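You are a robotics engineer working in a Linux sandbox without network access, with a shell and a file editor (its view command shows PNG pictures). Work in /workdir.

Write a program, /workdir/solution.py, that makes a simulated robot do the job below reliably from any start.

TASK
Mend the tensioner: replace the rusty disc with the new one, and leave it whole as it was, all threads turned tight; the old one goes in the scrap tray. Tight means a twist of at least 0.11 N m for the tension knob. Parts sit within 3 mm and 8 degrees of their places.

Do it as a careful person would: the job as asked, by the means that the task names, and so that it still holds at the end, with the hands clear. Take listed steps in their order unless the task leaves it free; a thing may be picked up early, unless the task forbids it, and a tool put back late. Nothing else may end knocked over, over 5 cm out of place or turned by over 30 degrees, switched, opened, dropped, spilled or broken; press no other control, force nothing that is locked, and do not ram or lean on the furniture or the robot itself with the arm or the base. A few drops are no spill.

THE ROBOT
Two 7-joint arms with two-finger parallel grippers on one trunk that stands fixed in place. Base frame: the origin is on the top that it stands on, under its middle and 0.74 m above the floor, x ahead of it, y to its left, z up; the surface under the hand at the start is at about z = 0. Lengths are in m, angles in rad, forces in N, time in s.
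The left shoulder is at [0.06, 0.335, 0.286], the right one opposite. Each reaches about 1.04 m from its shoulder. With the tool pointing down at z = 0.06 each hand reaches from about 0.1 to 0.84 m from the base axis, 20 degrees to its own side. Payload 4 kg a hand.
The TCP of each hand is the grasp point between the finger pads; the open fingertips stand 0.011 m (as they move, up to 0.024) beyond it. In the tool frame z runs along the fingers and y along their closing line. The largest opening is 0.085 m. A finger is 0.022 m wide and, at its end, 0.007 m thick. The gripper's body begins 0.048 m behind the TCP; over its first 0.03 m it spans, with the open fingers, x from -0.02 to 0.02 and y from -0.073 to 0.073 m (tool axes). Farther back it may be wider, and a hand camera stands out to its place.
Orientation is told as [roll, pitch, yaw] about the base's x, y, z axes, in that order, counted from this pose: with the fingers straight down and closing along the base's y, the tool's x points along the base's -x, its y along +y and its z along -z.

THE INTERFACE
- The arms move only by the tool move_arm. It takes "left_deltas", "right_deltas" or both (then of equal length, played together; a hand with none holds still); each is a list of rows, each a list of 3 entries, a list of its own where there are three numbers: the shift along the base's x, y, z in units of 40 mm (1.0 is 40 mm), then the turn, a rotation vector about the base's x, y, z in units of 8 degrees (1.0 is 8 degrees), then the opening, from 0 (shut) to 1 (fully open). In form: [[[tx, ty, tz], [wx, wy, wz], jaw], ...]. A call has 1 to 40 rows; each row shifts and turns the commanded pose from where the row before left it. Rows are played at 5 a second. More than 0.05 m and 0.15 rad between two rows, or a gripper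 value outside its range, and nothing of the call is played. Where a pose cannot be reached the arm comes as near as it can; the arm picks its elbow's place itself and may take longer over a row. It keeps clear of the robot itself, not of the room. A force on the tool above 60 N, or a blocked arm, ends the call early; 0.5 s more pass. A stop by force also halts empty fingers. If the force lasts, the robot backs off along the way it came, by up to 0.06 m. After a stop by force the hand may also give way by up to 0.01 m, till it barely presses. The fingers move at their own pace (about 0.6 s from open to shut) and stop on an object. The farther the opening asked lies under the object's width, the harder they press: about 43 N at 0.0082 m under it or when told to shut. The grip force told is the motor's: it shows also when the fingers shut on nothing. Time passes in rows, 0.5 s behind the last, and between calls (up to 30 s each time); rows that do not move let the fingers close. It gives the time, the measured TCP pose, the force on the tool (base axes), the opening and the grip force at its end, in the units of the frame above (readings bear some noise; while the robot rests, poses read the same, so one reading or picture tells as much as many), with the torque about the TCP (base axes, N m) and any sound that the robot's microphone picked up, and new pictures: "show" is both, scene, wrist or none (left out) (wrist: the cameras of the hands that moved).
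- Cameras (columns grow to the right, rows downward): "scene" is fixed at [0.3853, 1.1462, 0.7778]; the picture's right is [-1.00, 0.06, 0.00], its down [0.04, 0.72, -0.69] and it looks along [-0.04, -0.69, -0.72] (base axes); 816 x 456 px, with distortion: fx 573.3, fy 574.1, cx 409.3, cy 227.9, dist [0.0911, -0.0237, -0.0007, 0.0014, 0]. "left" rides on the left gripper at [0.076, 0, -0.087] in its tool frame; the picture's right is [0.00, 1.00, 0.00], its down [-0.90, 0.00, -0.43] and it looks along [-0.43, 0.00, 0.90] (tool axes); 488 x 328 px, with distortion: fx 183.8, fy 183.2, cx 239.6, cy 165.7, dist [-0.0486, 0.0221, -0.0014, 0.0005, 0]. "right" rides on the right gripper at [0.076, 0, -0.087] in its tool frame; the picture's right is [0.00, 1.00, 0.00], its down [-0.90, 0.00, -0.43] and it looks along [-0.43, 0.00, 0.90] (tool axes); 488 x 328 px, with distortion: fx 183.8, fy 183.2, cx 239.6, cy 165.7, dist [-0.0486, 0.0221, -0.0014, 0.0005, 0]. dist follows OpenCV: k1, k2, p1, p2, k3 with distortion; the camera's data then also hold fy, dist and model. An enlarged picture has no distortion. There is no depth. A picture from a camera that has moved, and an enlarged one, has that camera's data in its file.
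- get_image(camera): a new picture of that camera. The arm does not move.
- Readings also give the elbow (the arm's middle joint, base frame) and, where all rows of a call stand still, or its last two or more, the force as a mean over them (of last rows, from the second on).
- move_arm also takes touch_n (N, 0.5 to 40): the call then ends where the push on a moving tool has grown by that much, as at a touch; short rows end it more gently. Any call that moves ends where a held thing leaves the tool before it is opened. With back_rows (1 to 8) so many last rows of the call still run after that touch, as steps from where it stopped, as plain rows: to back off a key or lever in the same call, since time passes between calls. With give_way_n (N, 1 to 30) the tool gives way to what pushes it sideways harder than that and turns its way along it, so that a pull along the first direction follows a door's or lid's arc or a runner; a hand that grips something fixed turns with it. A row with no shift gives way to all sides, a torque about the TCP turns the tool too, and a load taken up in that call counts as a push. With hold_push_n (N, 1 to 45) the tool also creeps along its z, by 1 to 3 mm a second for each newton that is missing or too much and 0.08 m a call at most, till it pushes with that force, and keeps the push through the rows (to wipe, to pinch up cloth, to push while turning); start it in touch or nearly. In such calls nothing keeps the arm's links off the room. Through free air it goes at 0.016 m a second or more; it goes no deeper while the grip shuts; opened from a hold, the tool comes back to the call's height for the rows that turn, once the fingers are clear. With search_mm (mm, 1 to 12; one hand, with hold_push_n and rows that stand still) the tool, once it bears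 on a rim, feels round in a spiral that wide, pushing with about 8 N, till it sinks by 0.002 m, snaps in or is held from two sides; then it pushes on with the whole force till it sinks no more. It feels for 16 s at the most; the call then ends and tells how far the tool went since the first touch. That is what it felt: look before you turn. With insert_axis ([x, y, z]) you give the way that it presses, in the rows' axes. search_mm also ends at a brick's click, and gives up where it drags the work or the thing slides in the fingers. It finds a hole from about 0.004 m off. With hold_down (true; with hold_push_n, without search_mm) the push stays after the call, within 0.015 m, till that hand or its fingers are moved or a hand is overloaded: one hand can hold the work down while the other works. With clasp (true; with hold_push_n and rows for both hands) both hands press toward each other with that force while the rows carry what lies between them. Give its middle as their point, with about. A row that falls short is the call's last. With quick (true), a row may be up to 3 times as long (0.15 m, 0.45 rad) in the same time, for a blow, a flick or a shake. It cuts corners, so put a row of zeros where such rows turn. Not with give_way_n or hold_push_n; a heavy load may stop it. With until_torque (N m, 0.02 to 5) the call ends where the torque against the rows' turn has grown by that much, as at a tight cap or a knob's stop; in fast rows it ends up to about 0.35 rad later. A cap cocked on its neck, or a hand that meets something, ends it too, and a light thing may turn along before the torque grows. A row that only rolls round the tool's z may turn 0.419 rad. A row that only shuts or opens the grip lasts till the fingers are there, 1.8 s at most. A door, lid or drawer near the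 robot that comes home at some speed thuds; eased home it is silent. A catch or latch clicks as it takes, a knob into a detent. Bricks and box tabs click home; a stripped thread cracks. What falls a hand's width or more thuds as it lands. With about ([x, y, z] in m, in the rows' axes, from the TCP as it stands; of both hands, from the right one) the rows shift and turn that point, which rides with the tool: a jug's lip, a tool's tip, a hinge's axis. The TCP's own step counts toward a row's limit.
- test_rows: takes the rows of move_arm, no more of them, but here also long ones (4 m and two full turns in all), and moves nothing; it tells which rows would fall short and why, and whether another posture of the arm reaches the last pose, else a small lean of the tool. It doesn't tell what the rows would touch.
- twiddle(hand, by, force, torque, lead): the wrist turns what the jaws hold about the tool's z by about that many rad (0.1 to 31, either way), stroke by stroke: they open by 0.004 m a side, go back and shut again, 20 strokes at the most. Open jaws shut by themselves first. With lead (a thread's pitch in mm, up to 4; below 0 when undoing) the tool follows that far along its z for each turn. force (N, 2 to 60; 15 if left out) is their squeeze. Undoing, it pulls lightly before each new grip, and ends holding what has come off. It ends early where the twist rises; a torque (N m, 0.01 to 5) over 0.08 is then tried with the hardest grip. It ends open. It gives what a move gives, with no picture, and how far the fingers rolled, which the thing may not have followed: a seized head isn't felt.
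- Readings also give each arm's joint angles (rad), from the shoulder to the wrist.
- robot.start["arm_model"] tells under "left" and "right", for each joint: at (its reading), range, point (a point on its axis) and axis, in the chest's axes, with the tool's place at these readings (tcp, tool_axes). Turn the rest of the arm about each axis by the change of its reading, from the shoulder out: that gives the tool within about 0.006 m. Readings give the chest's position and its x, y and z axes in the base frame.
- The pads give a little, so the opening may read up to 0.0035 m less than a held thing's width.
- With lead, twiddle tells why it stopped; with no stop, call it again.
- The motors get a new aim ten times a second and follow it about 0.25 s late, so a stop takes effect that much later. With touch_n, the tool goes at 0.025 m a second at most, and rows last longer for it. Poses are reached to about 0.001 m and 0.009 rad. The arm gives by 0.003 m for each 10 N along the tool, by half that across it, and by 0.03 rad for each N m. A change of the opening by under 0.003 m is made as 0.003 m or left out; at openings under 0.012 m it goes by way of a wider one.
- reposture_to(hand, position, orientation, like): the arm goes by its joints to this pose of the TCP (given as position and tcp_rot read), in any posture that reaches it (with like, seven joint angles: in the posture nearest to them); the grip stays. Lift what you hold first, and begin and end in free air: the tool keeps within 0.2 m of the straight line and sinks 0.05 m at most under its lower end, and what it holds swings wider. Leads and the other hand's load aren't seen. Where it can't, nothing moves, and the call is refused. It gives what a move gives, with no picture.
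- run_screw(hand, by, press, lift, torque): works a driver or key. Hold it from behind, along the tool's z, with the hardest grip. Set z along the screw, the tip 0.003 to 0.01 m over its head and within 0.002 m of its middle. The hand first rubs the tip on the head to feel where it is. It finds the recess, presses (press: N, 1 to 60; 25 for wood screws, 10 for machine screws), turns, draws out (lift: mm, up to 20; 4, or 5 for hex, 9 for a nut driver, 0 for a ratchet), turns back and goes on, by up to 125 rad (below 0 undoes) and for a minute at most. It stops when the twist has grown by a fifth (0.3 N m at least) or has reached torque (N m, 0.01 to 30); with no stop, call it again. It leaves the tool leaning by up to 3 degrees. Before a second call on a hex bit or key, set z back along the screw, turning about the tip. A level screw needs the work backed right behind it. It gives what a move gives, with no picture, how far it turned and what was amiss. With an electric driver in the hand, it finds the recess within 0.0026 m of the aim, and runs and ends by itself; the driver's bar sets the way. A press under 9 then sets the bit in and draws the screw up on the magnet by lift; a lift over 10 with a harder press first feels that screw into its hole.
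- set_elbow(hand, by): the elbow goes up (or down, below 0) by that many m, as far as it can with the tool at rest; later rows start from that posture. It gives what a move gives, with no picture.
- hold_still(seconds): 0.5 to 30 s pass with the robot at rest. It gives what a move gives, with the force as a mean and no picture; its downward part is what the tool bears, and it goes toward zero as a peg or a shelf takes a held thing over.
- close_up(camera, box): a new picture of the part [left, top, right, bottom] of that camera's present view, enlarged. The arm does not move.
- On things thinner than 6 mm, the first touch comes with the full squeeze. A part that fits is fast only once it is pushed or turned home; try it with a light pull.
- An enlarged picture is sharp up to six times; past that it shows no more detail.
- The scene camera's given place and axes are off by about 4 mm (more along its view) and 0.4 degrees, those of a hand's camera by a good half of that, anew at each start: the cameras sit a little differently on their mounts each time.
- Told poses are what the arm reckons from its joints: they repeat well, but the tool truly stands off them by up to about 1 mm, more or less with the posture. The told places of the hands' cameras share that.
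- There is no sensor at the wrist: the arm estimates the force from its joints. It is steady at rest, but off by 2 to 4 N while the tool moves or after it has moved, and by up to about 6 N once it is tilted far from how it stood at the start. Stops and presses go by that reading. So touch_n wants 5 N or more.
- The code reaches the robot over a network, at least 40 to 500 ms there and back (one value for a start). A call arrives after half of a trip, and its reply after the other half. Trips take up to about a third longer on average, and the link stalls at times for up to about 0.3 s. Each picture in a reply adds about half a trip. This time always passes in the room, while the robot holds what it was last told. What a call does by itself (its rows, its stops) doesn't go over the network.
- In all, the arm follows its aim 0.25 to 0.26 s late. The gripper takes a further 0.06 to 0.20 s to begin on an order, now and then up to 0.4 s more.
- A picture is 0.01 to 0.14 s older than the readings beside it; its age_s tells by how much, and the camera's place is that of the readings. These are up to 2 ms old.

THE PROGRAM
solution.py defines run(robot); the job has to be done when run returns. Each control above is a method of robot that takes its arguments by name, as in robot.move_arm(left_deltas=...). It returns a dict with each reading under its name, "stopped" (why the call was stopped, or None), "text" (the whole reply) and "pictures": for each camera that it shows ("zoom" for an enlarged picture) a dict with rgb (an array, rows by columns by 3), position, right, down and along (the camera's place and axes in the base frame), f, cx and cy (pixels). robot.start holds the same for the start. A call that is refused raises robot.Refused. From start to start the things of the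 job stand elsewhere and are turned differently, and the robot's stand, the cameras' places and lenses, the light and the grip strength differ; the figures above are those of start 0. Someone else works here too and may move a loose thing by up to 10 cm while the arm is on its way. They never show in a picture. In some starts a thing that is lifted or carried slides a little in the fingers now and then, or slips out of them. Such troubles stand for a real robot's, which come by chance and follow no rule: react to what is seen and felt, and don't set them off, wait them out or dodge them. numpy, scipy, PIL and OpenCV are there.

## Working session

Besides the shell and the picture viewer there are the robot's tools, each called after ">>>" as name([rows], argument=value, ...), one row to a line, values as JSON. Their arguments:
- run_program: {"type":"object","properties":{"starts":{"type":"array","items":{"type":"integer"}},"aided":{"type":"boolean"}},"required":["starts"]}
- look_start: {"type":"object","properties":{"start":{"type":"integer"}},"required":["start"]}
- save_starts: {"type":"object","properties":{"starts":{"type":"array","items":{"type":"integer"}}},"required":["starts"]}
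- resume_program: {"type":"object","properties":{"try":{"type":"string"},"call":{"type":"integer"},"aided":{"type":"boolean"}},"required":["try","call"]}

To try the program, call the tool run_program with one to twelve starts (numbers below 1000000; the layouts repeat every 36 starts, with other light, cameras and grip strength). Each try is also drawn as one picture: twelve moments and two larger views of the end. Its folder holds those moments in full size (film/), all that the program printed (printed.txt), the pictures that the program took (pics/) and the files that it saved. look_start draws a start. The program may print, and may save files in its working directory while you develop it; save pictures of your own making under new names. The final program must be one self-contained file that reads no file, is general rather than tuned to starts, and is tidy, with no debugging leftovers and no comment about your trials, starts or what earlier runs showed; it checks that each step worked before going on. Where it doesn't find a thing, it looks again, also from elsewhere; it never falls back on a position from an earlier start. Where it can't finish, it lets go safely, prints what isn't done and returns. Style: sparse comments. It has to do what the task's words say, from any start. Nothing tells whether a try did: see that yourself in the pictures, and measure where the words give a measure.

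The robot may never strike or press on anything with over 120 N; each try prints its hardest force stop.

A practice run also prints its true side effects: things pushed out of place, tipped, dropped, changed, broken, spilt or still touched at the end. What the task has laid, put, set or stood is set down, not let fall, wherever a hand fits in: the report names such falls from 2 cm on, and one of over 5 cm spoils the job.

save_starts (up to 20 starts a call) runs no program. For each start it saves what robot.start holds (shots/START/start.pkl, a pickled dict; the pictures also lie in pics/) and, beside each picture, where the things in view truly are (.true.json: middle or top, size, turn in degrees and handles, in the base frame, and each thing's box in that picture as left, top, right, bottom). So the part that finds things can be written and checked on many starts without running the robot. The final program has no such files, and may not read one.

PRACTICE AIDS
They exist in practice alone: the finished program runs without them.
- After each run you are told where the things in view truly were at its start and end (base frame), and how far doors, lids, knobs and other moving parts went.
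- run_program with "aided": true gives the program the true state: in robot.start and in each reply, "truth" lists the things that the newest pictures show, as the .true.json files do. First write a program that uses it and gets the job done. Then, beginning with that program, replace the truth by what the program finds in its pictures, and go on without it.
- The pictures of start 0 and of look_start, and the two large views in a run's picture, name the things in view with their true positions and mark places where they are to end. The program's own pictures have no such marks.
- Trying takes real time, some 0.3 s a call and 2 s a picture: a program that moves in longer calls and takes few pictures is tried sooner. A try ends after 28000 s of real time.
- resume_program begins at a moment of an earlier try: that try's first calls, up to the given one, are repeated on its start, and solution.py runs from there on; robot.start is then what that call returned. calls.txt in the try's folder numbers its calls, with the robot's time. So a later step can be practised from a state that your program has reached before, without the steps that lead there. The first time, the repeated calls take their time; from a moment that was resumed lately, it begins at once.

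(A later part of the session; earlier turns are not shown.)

>>> run_program(starts=[5,12,13,14,16,17,18,19], aided=true)

```text
start 5: the program ran to its end; ended at 848 s after 286 calls; force stops 0; side effects: none; picture: runs/013_start5/film.png
truly, at the start (base frame, m): tensioner plate middle [0.316, 0.569, 0.045], turned -130.0 degrees; disc middle [0.435, 0.671, 0.024], turned -136.0 degrees; pressure collar middle [0.348, 0.595, 0.051], turned -130.0 degrees; disc middle [0.297, 0.533, 0.044], turned -130.0 degrees; pressure collar middle [0.297, 0.533, 0.051], turned -130.0 degrees; tension knob middle [0.348, 0.595, 0.078], turned -130.0 degrees; tension knob middle [0.297, 0.533, 0.078], turned -130.0 degrees; rusty disc middle [0.348, 0.595, 0.044], turned -130.0 degrees; scrap top [0.194, 0.438, 0.013], turned -136.0 degrees; tensioner leaflet middle [0.412, 0.255, 0.133], turned -134.0 degrees; repair board middle [0.34, 0.538, 0.016], turned -136.0 degrees; scrap tray middle [0.194, 0.438, 0.02], turned -136.0 degrees
truly, at the end (base frame, m): tensioner plate middle [0.318, 0.57, 0.045], turned -130.0 degrees; disc middle [0.35, 0.594, 0.044], turned -136.0 degrees; pressure collar middle [0.35, 0.595, 0.051], turned -127.0 degrees; disc middle [0.298, 0.534, 0.044], turned -130.0 degrees; pressure collar middle [0.298, 0.534, 0.051], turned -130.0 degrees; tension knob middle [0.349, 0.595, 0.078], turned -139.0 degrees; tension knob middle [0.298, 0.534, 0.078], turned -130.0 degrees; rusty disc middle [0.194, 0.436, 0.016], turned -121.0 degrees; scrap top [0.194, 0.438, 0.013], turned -136.0 degrees; repair board middle [0.34, 0.538, 0.016], turned -136.0 degrees; tensioner leaflet middle [0.412, 0.255, 0.133], turned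 -134.0 degrees; scrap tray middle [0.194, 0.438, 0.02], turned -136.0 degrees
taking off the knob: it slipped out of the fingers
putting on the collar: it slipped out of the fingers
Done: the new disc is in, the knob is tight and the rusty disc is in the tray.

start 12: the program ran to its end; ended at 792 s after 307 calls; force stops 0; side effects: none; picture: runs/013_start12/film.png
truly, at the start (base frame, m): tensioner plate middle [0.382, 0.554, 0.045], turned -141.0 degrees; disc middle [0.465, 0.706, 0.024], turned -137.0 degrees; pressure collar middle [0.418, 0.573, 0.051], turned -141.0 degrees; tension spring middle [0.418, 0.573, 0.062], turned -141.0 degrees; disc middle [0.356, 0.523, 0.044], turned -141.0 degrees; pressure collar middle [0.356, 0.523, 0.051], turned -141.0 degrees; tension spring middle [0.356, 0.523, 0.062], turned -141.0 degrees; tension knob middle [0.418, 0.573, 0.078], turned -141.0 degrees; tension knob middle [0.356, 0.523, 0.078], turned -141.0 degrees; rusty disc middle [0.418, 0.573, 0.044], turned -141.0 degrees; scrap top [0.222, 0.476, 0.013], turned -137.0 degrees; repair board middle [0.37, 0.574, 0.016], turned -137.0 degrees; tensioner leaflet middle [0.481, 0.262, 0.133], turned -128.0 degrees; scrap tray middle [0.222, 0.476, 0.02], turned -137.0 degrees
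truly, at the end (base frame, m): tensioner plate middle [0.383, 0.555, 0.045], turned -141.0 degrees; disc middle [0.42, 0.573, 0.044], turned -137.0 degrees; pressure collar middle [0.42, 0.573, 0.051], turned -142.0 degrees; tension spring middle [0.42, 0.573, 0.062], turned -148.0 degrees; disc middle [0.357, 0.523, 0.044], turned -141.0 degrees; pressure collar middle [0.357, 0.523, 0.051], turned -141.0 degrees; tension spring middle [0.357, 0.523, 0.062], turned -141.0 degrees; tension knob middle [0.419, 0.574, 0.078], turned -177.0 degrees; tension knob middle [0.357, 0.523, 0.078], turned -141.0 degrees; rusty disc middle [0.224, 0.475, 0.016], turned -143.0 degrees; scrap top [0.222, 0.476, 0.013], turned -137.0 degrees; repair board middle [0.37, 0.574, 0.016], turned -137.0 degrees; scrap tray middle [0.222, 0.476, 0.02], turned -137.0 degrees; tensioner leaflet middle [0.481, 0.262, 0.133], turned -128.0 degrees
putting on the new disc: it slipped out of the fingers
putting on the spring: it is no longer there
Done: the new disc is in, the knob is tight and the rusty disc is in the tray.

start 13: the program ran to its end; ended at 809 s after 263 calls; force stops 0; side effects: none; picture: runs/013_start13/film.png
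truly, at the start (base frame, m): tensioner plate middle [0.435, 0.594, 0.045], turned -150.0 degrees; disc middle [0.534, 0.694, 0.024], turned -138.0 degrees; pressure collar middle [0.474, 0.608, 0.051], turned -150.0 degrees; disc middle [0.405, 0.568, 0.044], turned -150.0 degrees; pressure collar middle [0.405, 0.568, 0.051], turned -150.0 degrees; tension spring middle [0.405, 0.568, 0.062], turned -150.0 degrees; tension knob middle [0.474, 0.608, 0.078], turned -150.0 degrees; tension knob middle [0.405, 0.568, 0.078], turned -150.0 degrees; rusty disc middle [0.474, 0.608, 0.044], turned -150.0 degrees; scrap top [0.284, 0.472, 0.013], turned -138.0 degrees; tensioner leaflet middle [0.53, 0.233, 0.133], turned -126.0 degrees; scrap tray middle [0.284, 0.472, 0.02], turned -138.0 degrees; repair board middle [0.434, 0.566, 0.016], turned -138.0 degrees
truly, at the end (base frame, m): tensioner plate middle [0.436, 0.594, 0.045], turned -150.0 degrees; disc middle [0.476, 0.607, 0.044], turned -139.0 degrees; pressure collar middle [0.476, 0.607, 0.051], turned -151.0 degrees; tension spring middle [0.475, 0.607, 0.062], turned -153.0 degrees; disc middle [0.406, 0.567, 0.044], turned -150.0 degrees; pressure collar middle [0.406, 0.567, 0.051], turned -150.0 degrees; tension spring middle [0.406, 0.567, 0.062], turned -150.0 degrees; tension knob middle [0.475, 0.607, 0.078], turned 177.0 degrees; tension knob middle [0.406, 0.567, 0.078], turned -150.0 degrees; rusty disc middle [0.283, 0.471, 0.016], turned -151.0 degrees; scrap top [0.284, 0.472, 0.013], turned -138.0 degrees; repair board middle [0.435, 0.566, 0.016], turned -138.0 degrees; scrap tray middle [0.284, 0.472, 0.02], turned -138.0 degrees; tensioner leaflet middle [0.53, 0.233, 0.133], turned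 -126.0 degrees
Done: the new disc is in, the knob is tight and the rusty disc is in the tray.

start 14: the program ran to its end; ended at 813 s after 284 calls; force stops 0; side effects: none; picture: runs/013_start14/film.png
truly, at the start (base frame, m): tensioner plate middle [0.468, 0.549, 0.045], turned -140.0 degrees; disc middle [0.52, 0.656, 0.024], turned -132.0 degrees; pressure collar middle [0.504, 0.568, 0.051], turned -140.0 degrees; disc middle [0.443, 0.517, 0.044], turned -140.0 degrees; pressure collar middle [0.443, 0.517, 0.051], turned -140.0 degrees; tension knob middle [0.504, 0.568, 0.078], turned -140.0 degrees; tension knob middle [0.443, 0.517, 0.078], turned -140.0 degrees; rusty disc middle [0.504, 0.568, 0.044], turned -140.0 degrees; scrap top [0.351, 0.416, 0.013], turned -57.0 degrees; repair board middle [0.436, 0.517, 0.016], turned -132.0 degrees; tensioner leaflet middle [0.5, 0.231, 0.133], turned -135.0 degrees; scrap tray middle [0.351, 0.416, 0.02], turned -57.0 degrees
truly, at the end (base frame, m): tensioner plate middle [0.469, 0.549, 0.045], turned -140.0 degrees; disc middle [0.505, 0.568, 0.044], turned -102.0 degrees; pressure collar middle [0.505, 0.568, 0.051], turned -141.0 degrees; disc middle [0.443, 0.517, 0.044], turned -140.0 degrees; tension knob middle [0.505, 0.568, 0.078], turned 176.0 degrees; tension knob middle [0.443, 0.517, 0.078], turned -140.0 degrees; rusty disc middle [0.35, 0.42, 0.016], turned -101.0 degrees; scrap top [0.351, 0.416, 0.013], turned -58.0 degrees; repair board middle [0.436, 0.517, 0.016], turned -132.0 degrees; scrap tray middle [0.351, 0.416, 0.02], turned -58.0 degrees; tensioner leaflet middle [0.5, 0.231, 0.133], turned -135.0 degrees
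putting on the spring: it is no longer there
Done: the new disc is in, the knob is tight and the rusty disc is in the tray.

start 16: the program ran to its end; ended at 883 s after 282 calls; force stops 0; side effects: none; picture: runs/013_start16/film.png
truly, at the start (base frame, m): tensioner plate middle [0.4, 0.589, 0.045], turned -144.0 degrees; disc middle [0.419, 0.688, 0.024], turned -126.0 degrees; pressure collar middle [0.437, 0.606, 0.051], turned -144.0 degrees; disc middle [0.372, 0.559, 0.044], turned -144.0 degrees; tension knob middle [0.437, 0.606, 0.078], turned -144.0 degrees; tension knob middle [0.372, 0.559, 0.078], turned -144.0 degrees; rusty disc middle [0.437, 0.606, 0.044], turned -144.0 degrees; scrap top [0.268, 0.485, 0.013], turned -105.0 degrees; repair board middle [0.349, 0.541, 0.016], turned -126.0 degrees; tensioner leaflet middle [0.405, 0.172, 0.133], turned -141.0 degrees; scrap tray middle [0.268, 0.485, 0.02], turned -105.0 degrees
truly, at the end (base frame, m): tensioner plate middle [0.401, 0.588, 0.045], turned -145.0 degrees; disc middle [0.439, 0.606, 0.044], turned -126.0 degrees; pressure collar middle [0.438, 0.605, 0.051], turned -144.0 degrees; disc middle [0.373, 0.559, 0.044], turned -145.0 degrees; tension knob middle [0.438, 0.605, 0.078], turned 168.0 degrees; tension knob middle [0.373, 0.559, 0.078], turned -144.0 degrees; rusty disc middle [0.269, 0.486, 0.016], turned -143.0 degrees; scrap top [0.268, 0.485, 0.013], turned -105.0 degrees; repair board middle [0.349, 0.541, 0.016], turned -126.0 degrees; scrap tray middle [0.268, 0.485, 0.02], turned -105.0 degrees; tensioner leaflet middle [0.405, 0.172, 0.133], turned -141.0 degrees
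tightening the knob: it slipped out of the fingers
Done: the new disc is in, the knob is tight and the rusty disc is in the tray.

start 17: the program ran to its end; ended at 819 s after 278 calls; force stops 0; side effects: none; picture: runs/013_start17/film.png
truly, at the start (base frame, m): tensioner plate middle [0.388, 0.609, 0.045], turned -95.0 degrees; disc middle [0.505, 0.754, 0.024], turned -130.0 degrees; pressure collar middle [0.399, 0.648, 0.051], turned -95.0 degrees; disc middle [0.392, 0.568, 0.044], turned -95.0 degrees; pressure collar middle [0.392, 0.568, 0.051], turned -95.0 degrees; tension knob middle [0.399, 0.648, 0.078], turned -95.0 degrees; tension knob middle [0.392, 0.568, 0.078], turned -95.0 degrees; rusty disc middle [0.399, 0.648, 0.044], turned -95.0 degrees; scrap top [0.29, 0.497, 0.013], turned -130.0 degrees; repair board middle [0.425, 0.612, 0.016], turned -130.0 degrees; scrap tray middle [0.29, 0.497, 0.02], turned -130.0 degrees; tensioner leaflet middle [0.464, 0.255, 0.133], turned -136.0 degrees
truly, at the end (base frame, m): tensioner plate middle [0.389, 0.609, 0.045], turned -96.0 degrees; disc middle [0.401, 0.648, 0.044], turned -130.0 degrees; pressure collar middle [0.401, 0.648, 0.051], turned -95.0 degrees; disc middle [0.393, 0.569, 0.044], turned -96.0 degrees; pressure collar middle [0.393, 0.569, 0.051], turned -96.0 degrees; tension knob middle [0.401, 0.648, 0.078], turned 178.0 degrees; tension knob middle [0.393, 0.569, 0.078], turned -96.0 degrees; rusty disc middle [0.29, 0.498, 0.016], turned -94.0 degrees; scrap top [0.29, 0.498, 0.013], turned -130.0 degrees; repair board middle [0.425, 0.612, 0.016], turned -130.0 degrees; scrap tray middle [0.29, 0.498, 0.02], turned -130.0 degrees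; tensioner leaflet middle [0.464, 0.255, 0.133], turned -136.0 degrees
Done: the new disc is in, the knob is tight and the rusty disc is in the tray.

start 18: the program ran to its end; ended at 792 s after 260 calls; force stops 0; side effects: none; picture: runs/013_start18/film.png
truly, at the start (base frame, m): tensioner plate middle [0.411, 0.529, 0.045], turned -131.0 degrees; disc middle [0.498, 0.692, 0.024], turned -135.0 degrees; pressure collar middle [0.443, 0.554, 0.051], turned -131.0 degrees; tension spring middle [0.443, 0.554, 0.062], turned -131.0 degrees; disc middle [0.391, 0.493, 0.044], turned -131.0 degrees; pressure collar middle [0.391, 0.493, 0.051], turned -131.0 degrees; tension spring middle [0.391, 0.493, 0.062], turned -131.0 degrees; tension knob middle [0.443, 0.554, 0.078], turned -131.0 degrees; tension knob middle [0.391, 0.493, 0.078], turned -131.0 degrees; rusty disc middle [0.443, 0.554, 0.044], turned -131.0 degrees; scrap top [0.261, 0.455, 0.013], turned -135.0 degrees; tensioner leaflet middle [0.485, 0.177, 0.133], turned -127.0 degrees; repair board middle [0.406, 0.558, 0.016], turned -135.0 degrees; scrap tray middle [0.261, 0.455, 0.02], turned -135.0 degrees
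truly, at the end (base frame, m): tensioner plate middle [0.412, 0.529, 0.045], turned -132.0 degrees; disc middle [0.445, 0.553, 0.044], turned -136.0 degrees; pressure collar middle [0.445, 0.554, 0.051], turned -131.0 degrees; tension spring middle [0.446, 0.553, 0.062], turned -131.0 degrees; disc middle [0.392, 0.494, 0.044], turned -132.0 degrees; pressure collar middle [0.392, 0.494, 0.051], turned -132.0 degrees; tension spring middle [0.392, 0.494, 0.062], turned -132.0 degrees; tension knob middle [0.445, 0.554, 0.078], turned -171.0 degrees; tension knob middle [0.392, 0.494, 0.078], turned -131.0 degrees; rusty disc middle [0.262, 0.455, 0.016], turned -131.0 degrees; scrap top [0.261, 0.455, 0.013], turned -135.0 degrees; repair board middle [0.406, 0.558, 0.016], turned -135.0 degrees; scrap tray middle [0.261, 0.455, 0.02], turned -135.0 degrees; tensioner leaflet middle [0.485, 0.177, 0.133], turned -127.0 degrees
Done: the new disc is in, the knob is tight and the rusty disc is in the tray.

start 19: the program ran to its end; ended at 782 s after 261 calls; force stops 0; side effects: none; picture: runs/013_start19/film.png
truly, at the start (base frame, m): tensioner plate middle [0.39, 0.521, 0.045], turned -125.0 degrees; disc middle [0.48, 0.691, 0.024], turned -131.0 degrees; pressure collar middle [0.42, 0.549, 0.051], turned -125.0 degrees; disc middle [0.374, 0.483, 0.044], turned -125.0 degrees; pressure collar middle [0.374, 0.483, 0.051], turned -125.0 degrees; tension knob middle [0.42, 0.549, 0.078], turned -125.0 degrees; tension knob middle [0.374, 0.483, 0.078], turned -125.0 degrees; rusty disc middle [0.42, 0.549, 0.044], turned -125.0 degrees; scrap top [0.259, 0.44, 0.013], turned -131.0 degrees; repair board middle [0.397, 0.551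, 0.016], turned -131.0 degrees; tensioner leaflet middle [0.496, 0.237, 0.133], turned -140.0 degrees; scrap tray middle [0.259, 0.44, 0.02], turned -131.0 degrees
truly, at the end (base frame, m): tensioner plate middle [0.392, 0.521, 0.045], turned -126.0 degrees; disc middle [0.422, 0.548, 0.044], turned -131.0 degrees; pressure collar middle [0.422, 0.548, 0.051], turned -125.0 degrees; disc middle [0.375, 0.484, 0.044], turned -126.0 degrees; pressure collar middle [0.375, 0.484, 0.051], turned -126.0 degrees; tension knob middle [0.422, 0.549, 0.078], turned -165.0 degrees; tension knob middle [0.375, 0.484, 0.078], turned -126.0 degrees; rusty disc middle [0.251, 0.435, 0.016], turned -124.0 degrees; scrap top [0.259, 0.439, 0.013], turned -131.0 degrees; repair board middle [0.397, 0.551, 0.016], turned -131.0 degrees; scrap tray middle [0.259, 0.439, 0.02], turned -131.0 degrees; tensioner leaflet middle [0.496, 0.237, 0.133], turned -140.0 degrees
Done: the new disc is in, the knob is tight and the rusty disc is in the tray.
```

```bash
cd /workdir && ls && ls dev runs && wc -l dev/p*.py solution.py
```

```text
dev
dev_old_011
mont.py
mont2.py
pics
runs
shots
show.py
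solution.py
start0
dev:
base.py
build.py
dbg.py
dims.py
fv.py
lib.py
p1_vision.py
p2_parts.py
p3_scene.py
p4_hand.py
p5_job.py
sheet.py
t1.py
t2.py
t3.py
t4.py
t5.py
v1.py

runs:
003_start0
004_start0
005_start0
006_start0
007_start0
008_start0
009_start1
009_start10
009_start11
009_start12
009_start16
009_start2
009_start21
009_start3
009_start34
009_start4
009_start6
009_start8
010_start0
011_start0
011_start1
011_start10
011_start21
011_start34
011_start4
012_start1
012_start10
012_start11
012_start2
012_start21
012_start3
012_start34
012_start5
012_start6
012_start7
012_start8
012_start9
013_start12
013_start13
013_start14
013_start16
013_start17
013_start18
013_start19
013_start5
   192 dev/p1_vision.py
   111 dev/p2_parts.py
   219 dev/p3_scene.py
   182 dev/p4_hand.py
   598 dev/p5_job.py
  1373 solution.py
  2675 total
```

```bash
cd /workdir && cat dev/p5_job.py
```

```text
TRAVEL_Z, OVERVIEW_Z = 0.128, 0.30
JAW_PLAY, SQUEEZE, LONGEST_SLIDE = 0.012, 0.009, 0.015
THREAD_PITCH, THREAD_LENGTH, TIGHT_TORQUE = 1.0, 0.006, 0.28
PICK_LEAN, PUT_LEAN = np.radians(15), np.radians(55)


def grip_width(shape):
    return 2 * min(shape.radius, 13 if shape.kind == "knob" else np.inf) * MM


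def half_height(shape, axis):
    """How far a part reaches under its middle."""
    upright = min(abs(axis[2]), 1.0)
    return (shape.height / 2 * upright + shape.radius * np.sqrt(1 - upright ** 2)) * MM


def columns(points):
    """Fills the room under each point, down to the board."""
    points = np.reshape(points, (-1, 3))
    return np.vstack([raised(points, BOARD_TOP + s * (points[:, 2] - BOARD_TOP))
                      for s in np.linspace(0.1, 1, 8)])


def hoop(centre, radius, z):
    return np.array([at(centre, z) + radius * heading(a) for a in np.arange(16) * np.pi / 8])


class Job:
    def __init__(self, robot):
        self.robot = robot
        self.hand = Hand(robot)
        self.board = self.plate = self.tray = self.peg = None
        self.knob = self.other_knob = self.post = self.other_post = None
        self.lying = {}
        self.held = self.in_hand = None

    # Getting about

    @property
    def usual_yaw(self):
        """Across the board, with the camera on the side away from the leaflet."""
        angle = self.board.angle
        if np.cos(angle - self.hand.bearing(self.board.centre)) < 0:
            angle += np.pi
        return wrapped(angle - np.pi / 2)

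    def go(self, position=None, axes=None, **options):
        if self.held:
            options.setdefault("step", 0.018)
        done = self.hand.move(position, axes, **options)
        if self.held and self.hand.width < grip_width(self.held) - 0.6 * SQUEEZE:
            under = self.hand.position + self.hand.axes @ self.in_hand.centre
            self.lying[self.held] = Pose(at(under, self.floor(under) + half_height(self.held, UP)), UP)
            self.let_go()
            raise Trouble("it slipped out of the fingers")
        return done

    def rise(self, z=TRAVEL_Z):
        if self.hand.aim[2] < z - 0.004:
            self.go(at(self.hand.aim, z), step=0.015)

    def travel(self, position, axes, opening=None):
        """Up, then straight to a place at or over the travelling height."""
        self.rise()
        for _ in range(3):
            if self.go(position, axes, opening=opening):
                return
        raise Trouble("a place could not be reached")

    def feel_down(self, z, step, touch_n):
        """Sinks to a height or until a second stop confirms a contact; returns the height."""
        for _ in range(6):
            before = self.hand.position[2]
            if self.go(at(self.hand.aim, z), step=step, touch_n=touch_n):
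                break
            if before - self.hand.position[2] < 0.5 * MM:
                break
            step = min(step, 2 * MM)
        return self.hand.position[2]

    def obstacles(self, without=None):
        parts = [self.plate.edge(count=24)[0], self.plate.grid(0.012).reshape(-1, 3),
                 self.tray.edge(count=20)[0], hoop(self.other_post, 0.016, KNOB_TOP_Z)]
        if without is None or without in self.lying:
            parts += [hoop(self.post, 0.016, SEATS["spring"]), hoop(self.post, 0.007, POST_TIP)]
        if without is not NEW_DISC or gap(self.lying[NEW_DISC].centre, self.peg) > 0.015:
            parts.append(hoop(self.peg, 0.008, PEG_SHOULDER + 0.01))
        parts += [hoop(p.centre, s.radius * MM, p.centre[2] + half_height(s, p.axis))
                  for s, p in self.lying.items() if s is not without]
        return columns(np.vstack(parts))

    def clearest(self, options, tips, width, points):
        """Of these tool axes, the best with the fingertips at a place, and the room they leave."""
        def rated(axes):
            position, yaw = tips - tip_reach(width) * axes[:, 2], yaw_and_lean(axes)[0]
            room = min(hand_clearance(position + rise * UP, axes, width + JAW_PLAY, points)
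                       for rise in (0.0, 0.02))
            if abs(self.hand.wrist_roll(position, yaw)[0]) > 2.85 or not self.hand.can_fold(position, axes):
                room = min(room, 0.0) - 0.01
            return min(room, 8 * MM) / MM - abs(wrapped(yaw - self.usual_yaw)), axes, room

        return max(map(rated, options), key=lambda r: r[0])[1:]

    def all_round(self, axis=UP):
        return [tool_axes(self.usual_yaw + a, lean_to(axis))
                for a in np.radians(np.arange(-180, 180, 10))]

    # Finding things

    def find_the_board(self):
        region = Box(at(self.hand.shoulder + [0.35, 0.15, 0], BOARD_TOP), 0.0, (1.1, 1.1))
        seen = [find_board(View(self.robot.start["pictures"][c]), region) for c in ("left", "scene")]
        places = [b.centre for b in sorted(filter(None, seen), key=lambda b: -np.prod(b.size))]
        places += [self.hand.shoulder + 0.4 * heading(a) for a in (0.6, 1.1)]
        for place in places:
            for _ in range(3):
                self.travel(at(place, OVERVIEW_Z), tool_axes(self.hand.bearing(place) - 1.2))
                view = self.hand.picture()
                board = find_board(view, region)
                if board is None:
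                    break
                place = board.centre
                if np.abs(np.array(board.size) - BOARD_SIZE).max() < 0.04:
                    self.board = Box(board.centre, board.angle, BOARD_SIZE)
                    self.hand.gains = white_balance(view, board)
                    return
        raise GiveUp("the repair board was not found")

    def hover(self, point, ahead=0.0, aside=0.0, z=TRAVEL_Z):
        """Goes to look at a point, but not out over the board's edge on the leaflet's side."""
        forward = heading(self.usual_yaw)
        ahead = min(ahead, BOARD_SIZE[1] / 2 - (point - self.board.centre) @ forward)
        place = at(point + ahead * forward + aside * np.cross(UP, forward), z)
        self.travel(place, tool_axes(self.usual_yaw, self.hand.lean_to_reach(place)),
                    None if self.held else 0.055)

    def overviews(self, near=None):
        """Pictures, each with the region that it shows, from other places and ever wider."""
        if near is not None:
            self.hover(near, 0.03, z=TRAVEL_Z + 0.02)
            region = Box(at(near, BOARD_TOP), self.board.angle, (0.18, 0.14))
            yield self.hand.look(region.edge()[0], 0.01), region
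        for ahead, aside, margin in ((0, 0, 0.025), (0.03, 0.07, 0.06), (-0.03, -0.04, 0.14)):
            self.hover(self.board.centre, ahead, aside, OVERVIEW_Z)
            region = Box(self.board.centre, self.board.angle,
                         tuple(np.array(BOARD_SIZE) + 0.05 + 2 * margin))
            yield self.hand.look(self.board.edge()[0], margin), region

    def floor(self, points):
        z = np.where(self.board.outside(points) < 0, BOARD_TOP, 0.0)
        z = np.where(self.plate.outside(points) < 0, PLATE_TOP, z)
        return np.where(self.tray.outside(points) < 0, TRAY_FLOOR, z)

    def from_posts(self, points):
        return np.min([np.linalg.norm((points - p)[..., :2], axis=-1)
                       for p in (self.post, self.other_post)], axis=0)

    def place_posts(self, post, other_post):
        self.post, self.other_post = at(post, 0), at(other_post, 0)
        posts = {self.knob: self.post, self.other_knob: self.other_post}
        self.plate = plate_under(posts[RED_KNOB], posts[GREEN_KNOB])

    def survey(self):
        for view, region in self.overviews():
            knobs = find_knobs(view, region)
            if knobs is None:
                continue
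            rust = {shape: rim_rust(view, pose.centre) for shape, pose in knobs.items()}
            self.other_knob, self.knob = sorted(rust, key=rust.get)
            self.place_posts(knobs[self.knob].centre, knobs[self.other_knob].centre)
            self.tray = find_tray(view, region, self.plate)
            discs = find_loose(view, NEW_DISC, region, lambda p: PEG_SHOULDER,
                               lambda p: self.plate.outside(p) > 0)
            dbg('survey', rust.values(), self.post, self.tray, discs[:1])  # DBG
            if (rust[self.knob] > rust[self.other_knob] + 0.15 and self.tray
                    and discs and discs[0].score > SEEN):
                self.lying[NEW_DISC], self.peg = discs[0], discs[0].centre
                return
        raise GiveUp("the rusty disc, the new disc and the tray were not all found")

    def calibrate(self):
        """Looks at the knob from all round to learn how the camera sits on the hand."""
        centre = seat(self.knob, self.post)
        pictures = []
        for turn, ahead, aside in ((0, 0.04, 0.045), (0, 0.04, -0.045), (-2.2, 0, 0),
                                   (-1.1, 0, 0), (0.8, 0, 0), (0, 0, 0)):
            yaw = self.usual_yaw + turn
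            place = self.post + ahead * heading(yaw) + aside * heading(yaw + np.pi / 2)
            self.travel(at(place, TRAVEL_Z), tool_axes(yaw), 0.05)
            view = self.hand.look(centre, 0.024)
            if slide_fit(view, self.knob, centre, reach=8 * MM).score < SEEN:
                raise Trouble("the knob is not where it was")
            pictures.append(view.picture)
        mount, centre, miss = solve_mount(pictures, self.hand.gains, self.knob, centre)
        dbg('mount', mount * 1000, 'miss', miss * 1000, centre * 1000)  # DBG
        if miss > 0.8 * MM:
            raise Trouble("the views of the knob disagree")
        self.hand.mount = mount
        self.place_posts(centre, self.other_post + centre - self.post)

    def look_at_post(self):
        """Measures where the post stands and returns the picture."""
        overviews = self.overviews()
        while True:
            self.hover(self.post, 0.015)
            view = self.hand.look([seat(STAND, self.post), at(self.post, POST_TIP)], 0.024)
            foot = max((slide_fit(view, s, seat(s, self.post), reach=8 * MM)
                        for s in (DISC_RIM, STAND)), key=lambda p: p.score)
            tip = slide_fit(view, POST, at(foot.centre, POST_TIP - POST.height / 2 * MM),
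                            reach=0.6 * MM)
            dbg_fit('post', view, POST, tip, foot)  # DBG
            if foot.score > SEEN:
                centre = (tip if tip.score > 0.2 else foot).centre
                self.place_posts(centre, self.other_post + centre - self.post)
                return view
            self.find_the_posts(overviews)

    def find_the_posts(self, overviews):
        for view, region in overviews:
            for other in sorted(raised_knobs(view, self.other_knob, region), key=lambda p: -p.score):
                post = find_post_beside(view, other.centre)
                dbg('posts', other, post)  # DBG
                if min(other.score, post.score) > 0.8 * SEEN:
                    return self.place_posts(post.centre, other.centre)
        raise GiveUp("the tensioner was not found")

    def on_post(self, shape):
        """The part's pose if it sits on the post; the knob may stand higher on its thread."""
        view = self.look_at_post()
        centre = seat(shape, self.post)
        if shape is self.knob:
            lifts = np.arange(-3, 12, 0.25)[:, None] * MM * UP
            outline = shape.outline(centre, UP, view.eye)
            centre = centre + lifts[edge_support(view, shape.channel, 0.8 * MM, *outline, lifts).argmax()]
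        pose = slide_fit(view, shape, centre, reach=1.2 * MM)
        share = colour_share(view, shape, pose)
        dbg_fit('seated', view, shape, pose, share)  # DBG
        if pose.score < SEEN or share < 0.3:
            return None
        self.lying.pop(shape, None)
        return pose

    def inspect(self, shape, guess):
        """A loose part's pose from two close views, or None if it isn't there."""
        def unblocked(offset):
            eye = turned(self.usual_yaw * UP) @ [offset[0] + CAMERA_AHEAD, offset[1], 0]
            sight = guess.centre + np.linspace(0.1, 0.45, 8)[:, None] * eye
            return min(self.from_posts(sight).min(), 0.017 + shape.radius * MM)

        views = []
        for offset in ((0.055, 0), max(((-0.03, 0), (0.055, 0.09), (0.055, -0.09)), key=unblocked)):
            self.hover(guess.centre, *offset)
            views.append(self.hand.look(guess.centre, shape.radius * MM + 0.018))
        levels = set(self.floor(hoop(guess.centre, 0.006, 0)))
        if shape is NEW_DISC and gap(guess.centre, self.peg) < 0.015:
            levels = {PEG_SHOULDER}
        pose = resting_fit(views, shape, guess.centre, levels)
        dbg_fit('inspect', views[0], shape, pose, looks_like(views, shape, pose))  # DBG
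        dbg_fit('inspect', views[1], shape, pose)  # DBG
        return pose if looks_like(views, shape, pose) and self.from_posts(pose.centre) > 0.008 else None

    def candidates(self, shape):
        last = self.lying.pop(shape, None)
        if last:
            yield last
        for view, region in self.overviews(last and last.centre):
            guesses = find_loose(view, shape, region, self.floor, lambda p: self.from_posts(p) > 0.012)
            dbg('guesses', view.picture.get('n'), shape.name, guesses)  # DBG
            yield from guesses

    def locate(self, shape):
        """Finds a loose part: where it was last seen, else anywhere on the bench."""
        for guess in self.candidates(shape):
            pose = self.inspect(shape, guess)
            if pose:
                self.lying[shape] = pose
                return pose
        raise Trouble(f"the {shape.name} was not found")

    def look_at_tray(self):
        """Measures where the tray stands and returns the picture."""
        overviews = self.overviews()
        for _ in range(5):
            self.hover(self.tray.centre, z=TRAVEL_Z + 0.03)
            view = self.hand.look(self.tray.edge()[0], 0.02)
            tray = find_tray(view, Box(self.tray.centre, 0.0, (0.1, 0.1)), self.plate)
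            dbg('tray', tray)  # DBG
            if tray and gap(tray.centre, self.tray.centre) < 0.015:
                self.tray = tray
                return view
            tray = tray or next(filter(None, (find_tray(*o, self.plate) for o in overviews)), None)
            if tray is None:
                break
            self.tray = tray
        raise GiveUp("the scrap tray was not found")

    def in_tray(self):
        view = self.look_at_tray()
        inside = Box(at(self.tray.centre, TRAY_FLOOR), self.tray.angle, TRAY_SIZE)
        poses = find_loose(view, RUSTY_DISC, inside, self.floor, lambda p: inside.outside(p) < -0.01)
        dbg('in tray', poses[:1])  # DBG
        return bool(poses) and poses[0].score > SEEN

    # Picking up

    def grasp(self, shape, pose, options, depth):
        """Closes on a part, with the fingertips this far past its middle."""
        width = grip_width(shape)
        axes, _ = self.clearest(options, pose.centre + depth * options[0][:, 2], width,
                                self.obstacles(shape))
        goal = pose.centre + (depth - tip_reach(width)) * axes[:, 2]
        self.travel(at(goal, TRAVEL_Z), axes, width + JAW_PLAY)
        near = goal[2] + 2 * half_height(shape, pose.axis) + 0.006
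        if near < TRAVEL_Z and self.feel_down(near, 0.005, 10) > near + 3 * MM:
            raise Trouble("the way to it is blocked")
        again = self.refit(shape, pose, 4 * MM)
        if again.score < 0.8 * SEEN:
            raise Trouble("it is no longer there")
        goal += again.centre - pose.centre
        self.go(at(goal, self.hand.aim[2] - 2 * MM))
        if self.feel_down(goal[2], 0.003, 8) > goal[2] + 2 * MM:
            raise Trouble("the fingers did not get down around it")
        self.go(opening=width - SQUEEZE, rest=1)
        if abs(self.hand.width - width) > 3 * MM:
            self.go(opening=width + JAW_PLAY, rest=1)
            raise Trouble("the grip missed it")
        self.take_hold(shape, self.refit(shape, again, 2.5 * MM))

    def refit(self, shape, pose, reach):
        view = self.hand.look(pose.centre, shape.radius * MM + 0.008)
        pose = slide_fit(view, shape, pose.centre, pose.axis, reach)
        dbg_fit('near', view, shape, pose)  # DBG
        return pose

    def take_hold(self, shape, pose):
        self.held = shape
        self.in_hand = Pose((pose.centre - self.hand.position) @ self.hand.axes,
                            pose.axis @ self.hand.axes)
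        self.lying.pop(shape, None)

    def let_go(self, play=JAW_PLAY):
        width, self.held = grip_width(self.held), None
        self.go(opening=width + play, rest=1)

    def lift_off_post(self):
        for _ in range(3):
            if self.go(at(self.hand.aim, TRAVEL_Z), step=0.004, touch_n=10):
                return
            self.go(self.hand.aim - 2 * MM * UP)
        self.let_go()
        raise Trouble("it sticks on the post")

    def take_from_post(self, shape, pose):
        past = 0.5 if shape.kind == "disc" else -1.8
        self.grasp(shape, pose, self.all_round(), (shape.height / 2 + past) * MM)
        self.lift_off_post()

    def pick_up(self, shape):
        for _ in range(4):
            pose = self.locate(shape)
            if pose.tilt < np.radians(35):
                break
            self.stand_up(shape, pose)
        else:
            raise Trouble("it does not stand upright")
        raised_by = pose.centre[2] - shape.height / 2 * MM - self.floor(pose.centre)
        past = 0.5 if raised_by > 6 * MM else -1.5
        self.grasp(shape, pose, self.all_round(pose.axis), (shape.height / 2 + past) * MM)
        self.go(self.hand.aim + 0.015 * pose.axis, step=0.004)
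        self.rise()

    def stand_up(self, shape, pose):
        """Takes a toppled part with the hand leaning one way and sets it down leaning the other."""
        ways = [pose.axis] if shape is self.knob else [pose.axis, -pose.axis]
        yaws = [np.arctan2(-a[1], -a[0]) for a in ways if a[2] > -0.5]
        yaws = yaws or self.usual_yaw + np.radians(np.arange(0, 360, 10))
        over_floor = pose.centre[2] - self.floor(pose.centre) - FINGER_HALF_WIDTH * np.sin(PICK_LEAN)
        self.grasp(shape, pose, [pitched(yaw, lean) for lean in (-PICK_LEAN, 0) for yaw in yaws],
                   min(over_floor - 0.5 * MM, 5 * MM))
        self.rise()
        if shape is not self.knob and self.in_hand.axis[0] < 0:
            self.in_hand.axis = -self.in_hand.axis
        lean = max(np.linspace(0, PUT_LEAN, 12), key=lambda a: pitched(0, a)[2] @ self.in_hand.axis)
        self.park([pitched(self.usual_yaw + a, lean) for a in np.radians(np.arange(120, 241, 10))])

    # Setting down

    def set_down(self, place, axes, play=JAW_PLAY):
        """Lowers the held part till it touches, which is sooner if it has slid in the fingers."""
        shape, width = self.held, grip_width(self.held)
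        offset, axis = axes @ self.in_hand.centre, axes @ self.in_hand.axis
        corners = np.array([[x * FINGER_HALF_WIDTH, y * (width / 2 + FINGER_THICKNESS), tip_reach(width)]
                            for x in (-1, 1) for y in (-1, 1)])
        fingers_touch = place[2] - (corners @ axes[2]).min()
        part_touches = max(fingers_touch, place[2] + half_height(shape, axis) - offset[2])
        self.travel(at(place - offset, TRAVEL_Z), axes)
        self.feel_down(part_touches + 0.008, 0.005, 10)
        if self.feel_down(fingers_touch - 0.004, 0.001, 6) > part_touches + LONGEST_SLIDE:
            self.rise()
            raise Trouble("something is in the way")
        self.lying[shape] = Pose(at(self.hand.position + offset, place[2] + half_height(shape, axis)), axis)
        self.let_go(play)
        self.go(self.hand.aim - 0.03 * axes[:, 2], step=0.01)

    def parking_places(self):
        spots = self.board.grid(0.008, -0.03).reshape(-1, 3)
        points = self.obstacles()[:, :2]
        room = np.array([np.linalg.norm(points - s[:2], axis=1).min() for s in spots])
        cost = (np.linalg.norm((spots - self.post)[:, :2], axis=1)
                + 8 * np.maximum(0.048 - room, 0)
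                + 2 * np.maximum(0.05 + self.board.outside(spots), 0)
                + 8 * np.maximum(0.27 - np.linalg.norm((spots - self.hand.shoulder)[:, :2], axis=1), 0))
        while cost.min() < 1:
            spot = spots[cost.argmin()]
            cost[np.linalg.norm(spots - spot, axis=1) < 0.04] = np.inf
            yield spot

    def park(self, options=None):
        for spot in self.parking_places():
            axes, room = self.clearest(options or self.all_round(), spot + 0.004 * UP,
                                       grip_width(self.held), self.obstacles())
            if room < 2 * MM:
                continue
            self.travel(at(spot, TRAVEL_Z), tool_axes(yaw_and_lean(axes)[0]))
            view, patch = self.hand.look(spot, 0.035), spot + lattice(0.02, 0.5 * MM)
            dbg('park', spot * 1000, colour_map(view, blueness, patch).mean(), np.mean(edginess(view, 0.6 * MM, patch) > 0.4))  # DBG
            if (colour_map(view, blueness, patch).mean() > 0.4
                    and np.mean(edginess(view, 0.6 * MM, patch) > 0.4) < 0.015):
                return self.set_down(spot, axes)
        raise GiveUp("there is no free place on the board")

    def discard(self):
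        self.look_at_tray()
        place, width = at(self.tray.centre, TRAY_FLOOR), grip_width(self.held)
        axis = turned(self.hand.lean_to_reach(place + tip_reach(width) * UP)) @ UP
        axes, _ = self.clearest(self.all_round(axis), place + 0.005 * UP, width, self.obstacles())
        self.set_down(place, axes, 0.008)

    def put_on_post(self):
        """Lowers the held part down the post; if it won't go, it is laid aside for a new grip."""
        shape, axes = self.held, tool_axes(self.usual_yaw)
        offset = axes @ self.in_hand.centre
        at_tip = POST_TIP + shape.height / 2 * MM - offset[2]
        at_seat = seat(shape, self.post)[2] - offset[2]
        home = at_tip - 2 * MM if shape is self.knob else at_seat + LONGEST_SLIDE
        for attempt in range(3):
            self.look_at_post()
            self.go(at(self.post - offset, TRAVEL_Z), axes, step=0.008)
            self.feel_down(at_tip + 0.004, 0.004, 8)
            self.go(at(self.post - offset, self.hand.aim[2]))
            if self.feel_down(at_tip - 0.0035, 0.001, 6) < at_tip - 2 * MM:
                self.feel_down(at_seat - 0.003, 0.002, 7)
            dbg('thread', attempt, (self.hand.position - at(self.post - offset, at_seat)) * 1000, (at_tip - at_seat) * 1000)  # DBG
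            if self.hand.position[2] < home:
                return self.let_go()
            self.lift_off_post()
        self.park()
        raise Trouble("it does not go onto the post")

    # The thread

    def knob_grip_height(self, centre_z):
        return centre_z + (1.5 - self.knob.height / 2) * MM + tip_reach(grip_width(self.knob))

    def go_around_knob(self, pose):
        z = self.knob_grip_height(pose.centre[2])
        self.travel(at(self.post, TRAVEL_Z), tool_axes(self.usual_yaw),
                    grip_width(self.knob) + JAW_PLAY)
        if self.feel_down(z, 0.004, 8) > z + 3 * MM:
            raise Trouble("the fingers did not get down around the knob")

    def turn_knob(self, pose, way, **options):
        """Turns the knob on and on, keeping the hand level with it; yields each stop and roll."""
        self.go_around_knob(pose)
        z, lowest = pose.centre[2], seat(self.knob, self.post)[2]
        for _ in range(6):
            stop, rolled = self.hand.twiddle(by=31 * way, lead=THREAD_PITCH * way, **options)
            z = np.clip(z - way * rolled / (2 * np.pi) * THREAD_PITCH * MM, lowest, lowest + THREAD_LENGTH)
            yield stop, rolled
            if abs(self.hand.position[2] - self.knob_grip_height(z)) > 2 * MM:
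                self.go(at(self.hand.aim, self.knob_grip_height(z)), step=0.003, touch_n=8)

    def unscrew(self, pose):
        if not any("come off" in stop for stop, _ in self.turn_knob(pose, -1, force=40)):
            raise Trouble("the knob does not come off")
        self.hand.opening = grip_width(self.knob) - SQUEEZE
        self.take_hold(self.knob, Pose(self.hand.position - self.knob_grip_height(0) * UP, UP))
        self.lift_off_post()

    def screw_down(self, pose):
        """The knob counts as tight once a second try at the full torque no longer moves it."""
        was_firm = False
        for stop, rolled in self.turn_knob(pose, 1, force=25, torque=TIGHT_TORQUE):
            if was_firm and "torque" in stop and rolled < 0.3:
                return
            was_firm = "torque" in stop
        raise Trouble("the knob does not get tight")

    # The steps

    def prepare(self):
        self.survey()
        self.calibrate()

    def take_off(self, shape):
        """Leaves the part in the hand, unless it has fallen off the post already."""
        if not self.held:
            pose = self.on_post(shape)
            if pose is None:
                self.locate(shape)
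            elif shape is self.knob:
                self.unscrew(pose)
            else:
                self.take_from_post(shape, pose)

    def lay_aside(self, shape):
        self.take_off(shape)
        if self.held:
            self.park()

    def scrap(self):
        self.take_off(RUSTY_DISC)
        if not self.held and self.tray.outside(self.lying[RUSTY_DISC].centre) > -0.012:
            self.pick_up(RUSTY_DISC)
        if self.held:
            self.discard()
        if not self.in_tray():
            raise Trouble("it is not in the tray")

    def put_on(self, shape):
        if not self.held:
            pose = self.on_post(shape)
            if pose:
                return pose
            self.pick_up(shape)
        self.put_on_post()
        pose = self.on_post(shape)
        if pose is None:
            raise Trouble("it is not in its place")
        return pose

    def tighten(self):
        self.screw_down(self.put_on(self.knob))
        pose = self.on_post(self.knob)
        if pose is None:
            raise Trouble("it is not in its place")
        if pose.centre[2] > seat(self.knob, self.post)[2] + 3 * MM:
            self.unscrew(pose)
            self.park()
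            raise Trouble("it jammed before it was down")

    def steps(self):
        return [("finding the parts", self.prepare),
                ("taking off the knob", lambda: self.lay_aside(self.knob)),
                ("taking off the spring", lambda: self.lay_aside(SPRING)),
                ("taking off the collar", lambda: self.lay_aside(COLLAR)),
                ("scrapping the rusty disc", self.scrap),
                ("putting on the new disc", lambda: self.put_on(NEW_DISC)),
                ("putting on the collar", lambda: self.put_on(COLLAR)),
                ("putting on the spring", lambda: self.put_on(SPRING)),
                ("tightening the knob", self.tighten)]

    def attempt(self, name, step, tries=6):
        for _ in range(tries):
            try:
                return step()
            except (Trouble, self.robot.Refused) as trouble:
                print(f"{name}: {trouble}")
                dbg('TROUBLE', name, trouble)  # DBG
        raise GiveUp(f"{name} failed {tries} times")

    def withdraw(self):
        """Sets down what is still held and lifts the hand clear."""
        for action in (self.park, self.let_go):
            with suppress(Trouble, GiveUp, self.robot.Refused):
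                if self.held:
                    action()
        with suppress(self.robot.Refused):
            self.rise(0.2)


def run(robot):
    job = Job(robot)
    dbg_start(job)  # DBG
    steps = job.steps()
    try:
        job.attempt("finding the board", job.find_the_board)
        while steps:
            dbg_step(job, steps[0][0])  # DBG
            job.attempt(*steps[0])
            steps.pop(0)
        print("Done: the new disc is in, the knob is tight and the rusty disc is in the tray.")
    except GiveUp as reason:
        print(f"Stopped, as {reason}. Not done: {', '.join(name for name, _ in steps)}.")
    job.withdraw()
    dbg_end(job)  # DBG
```

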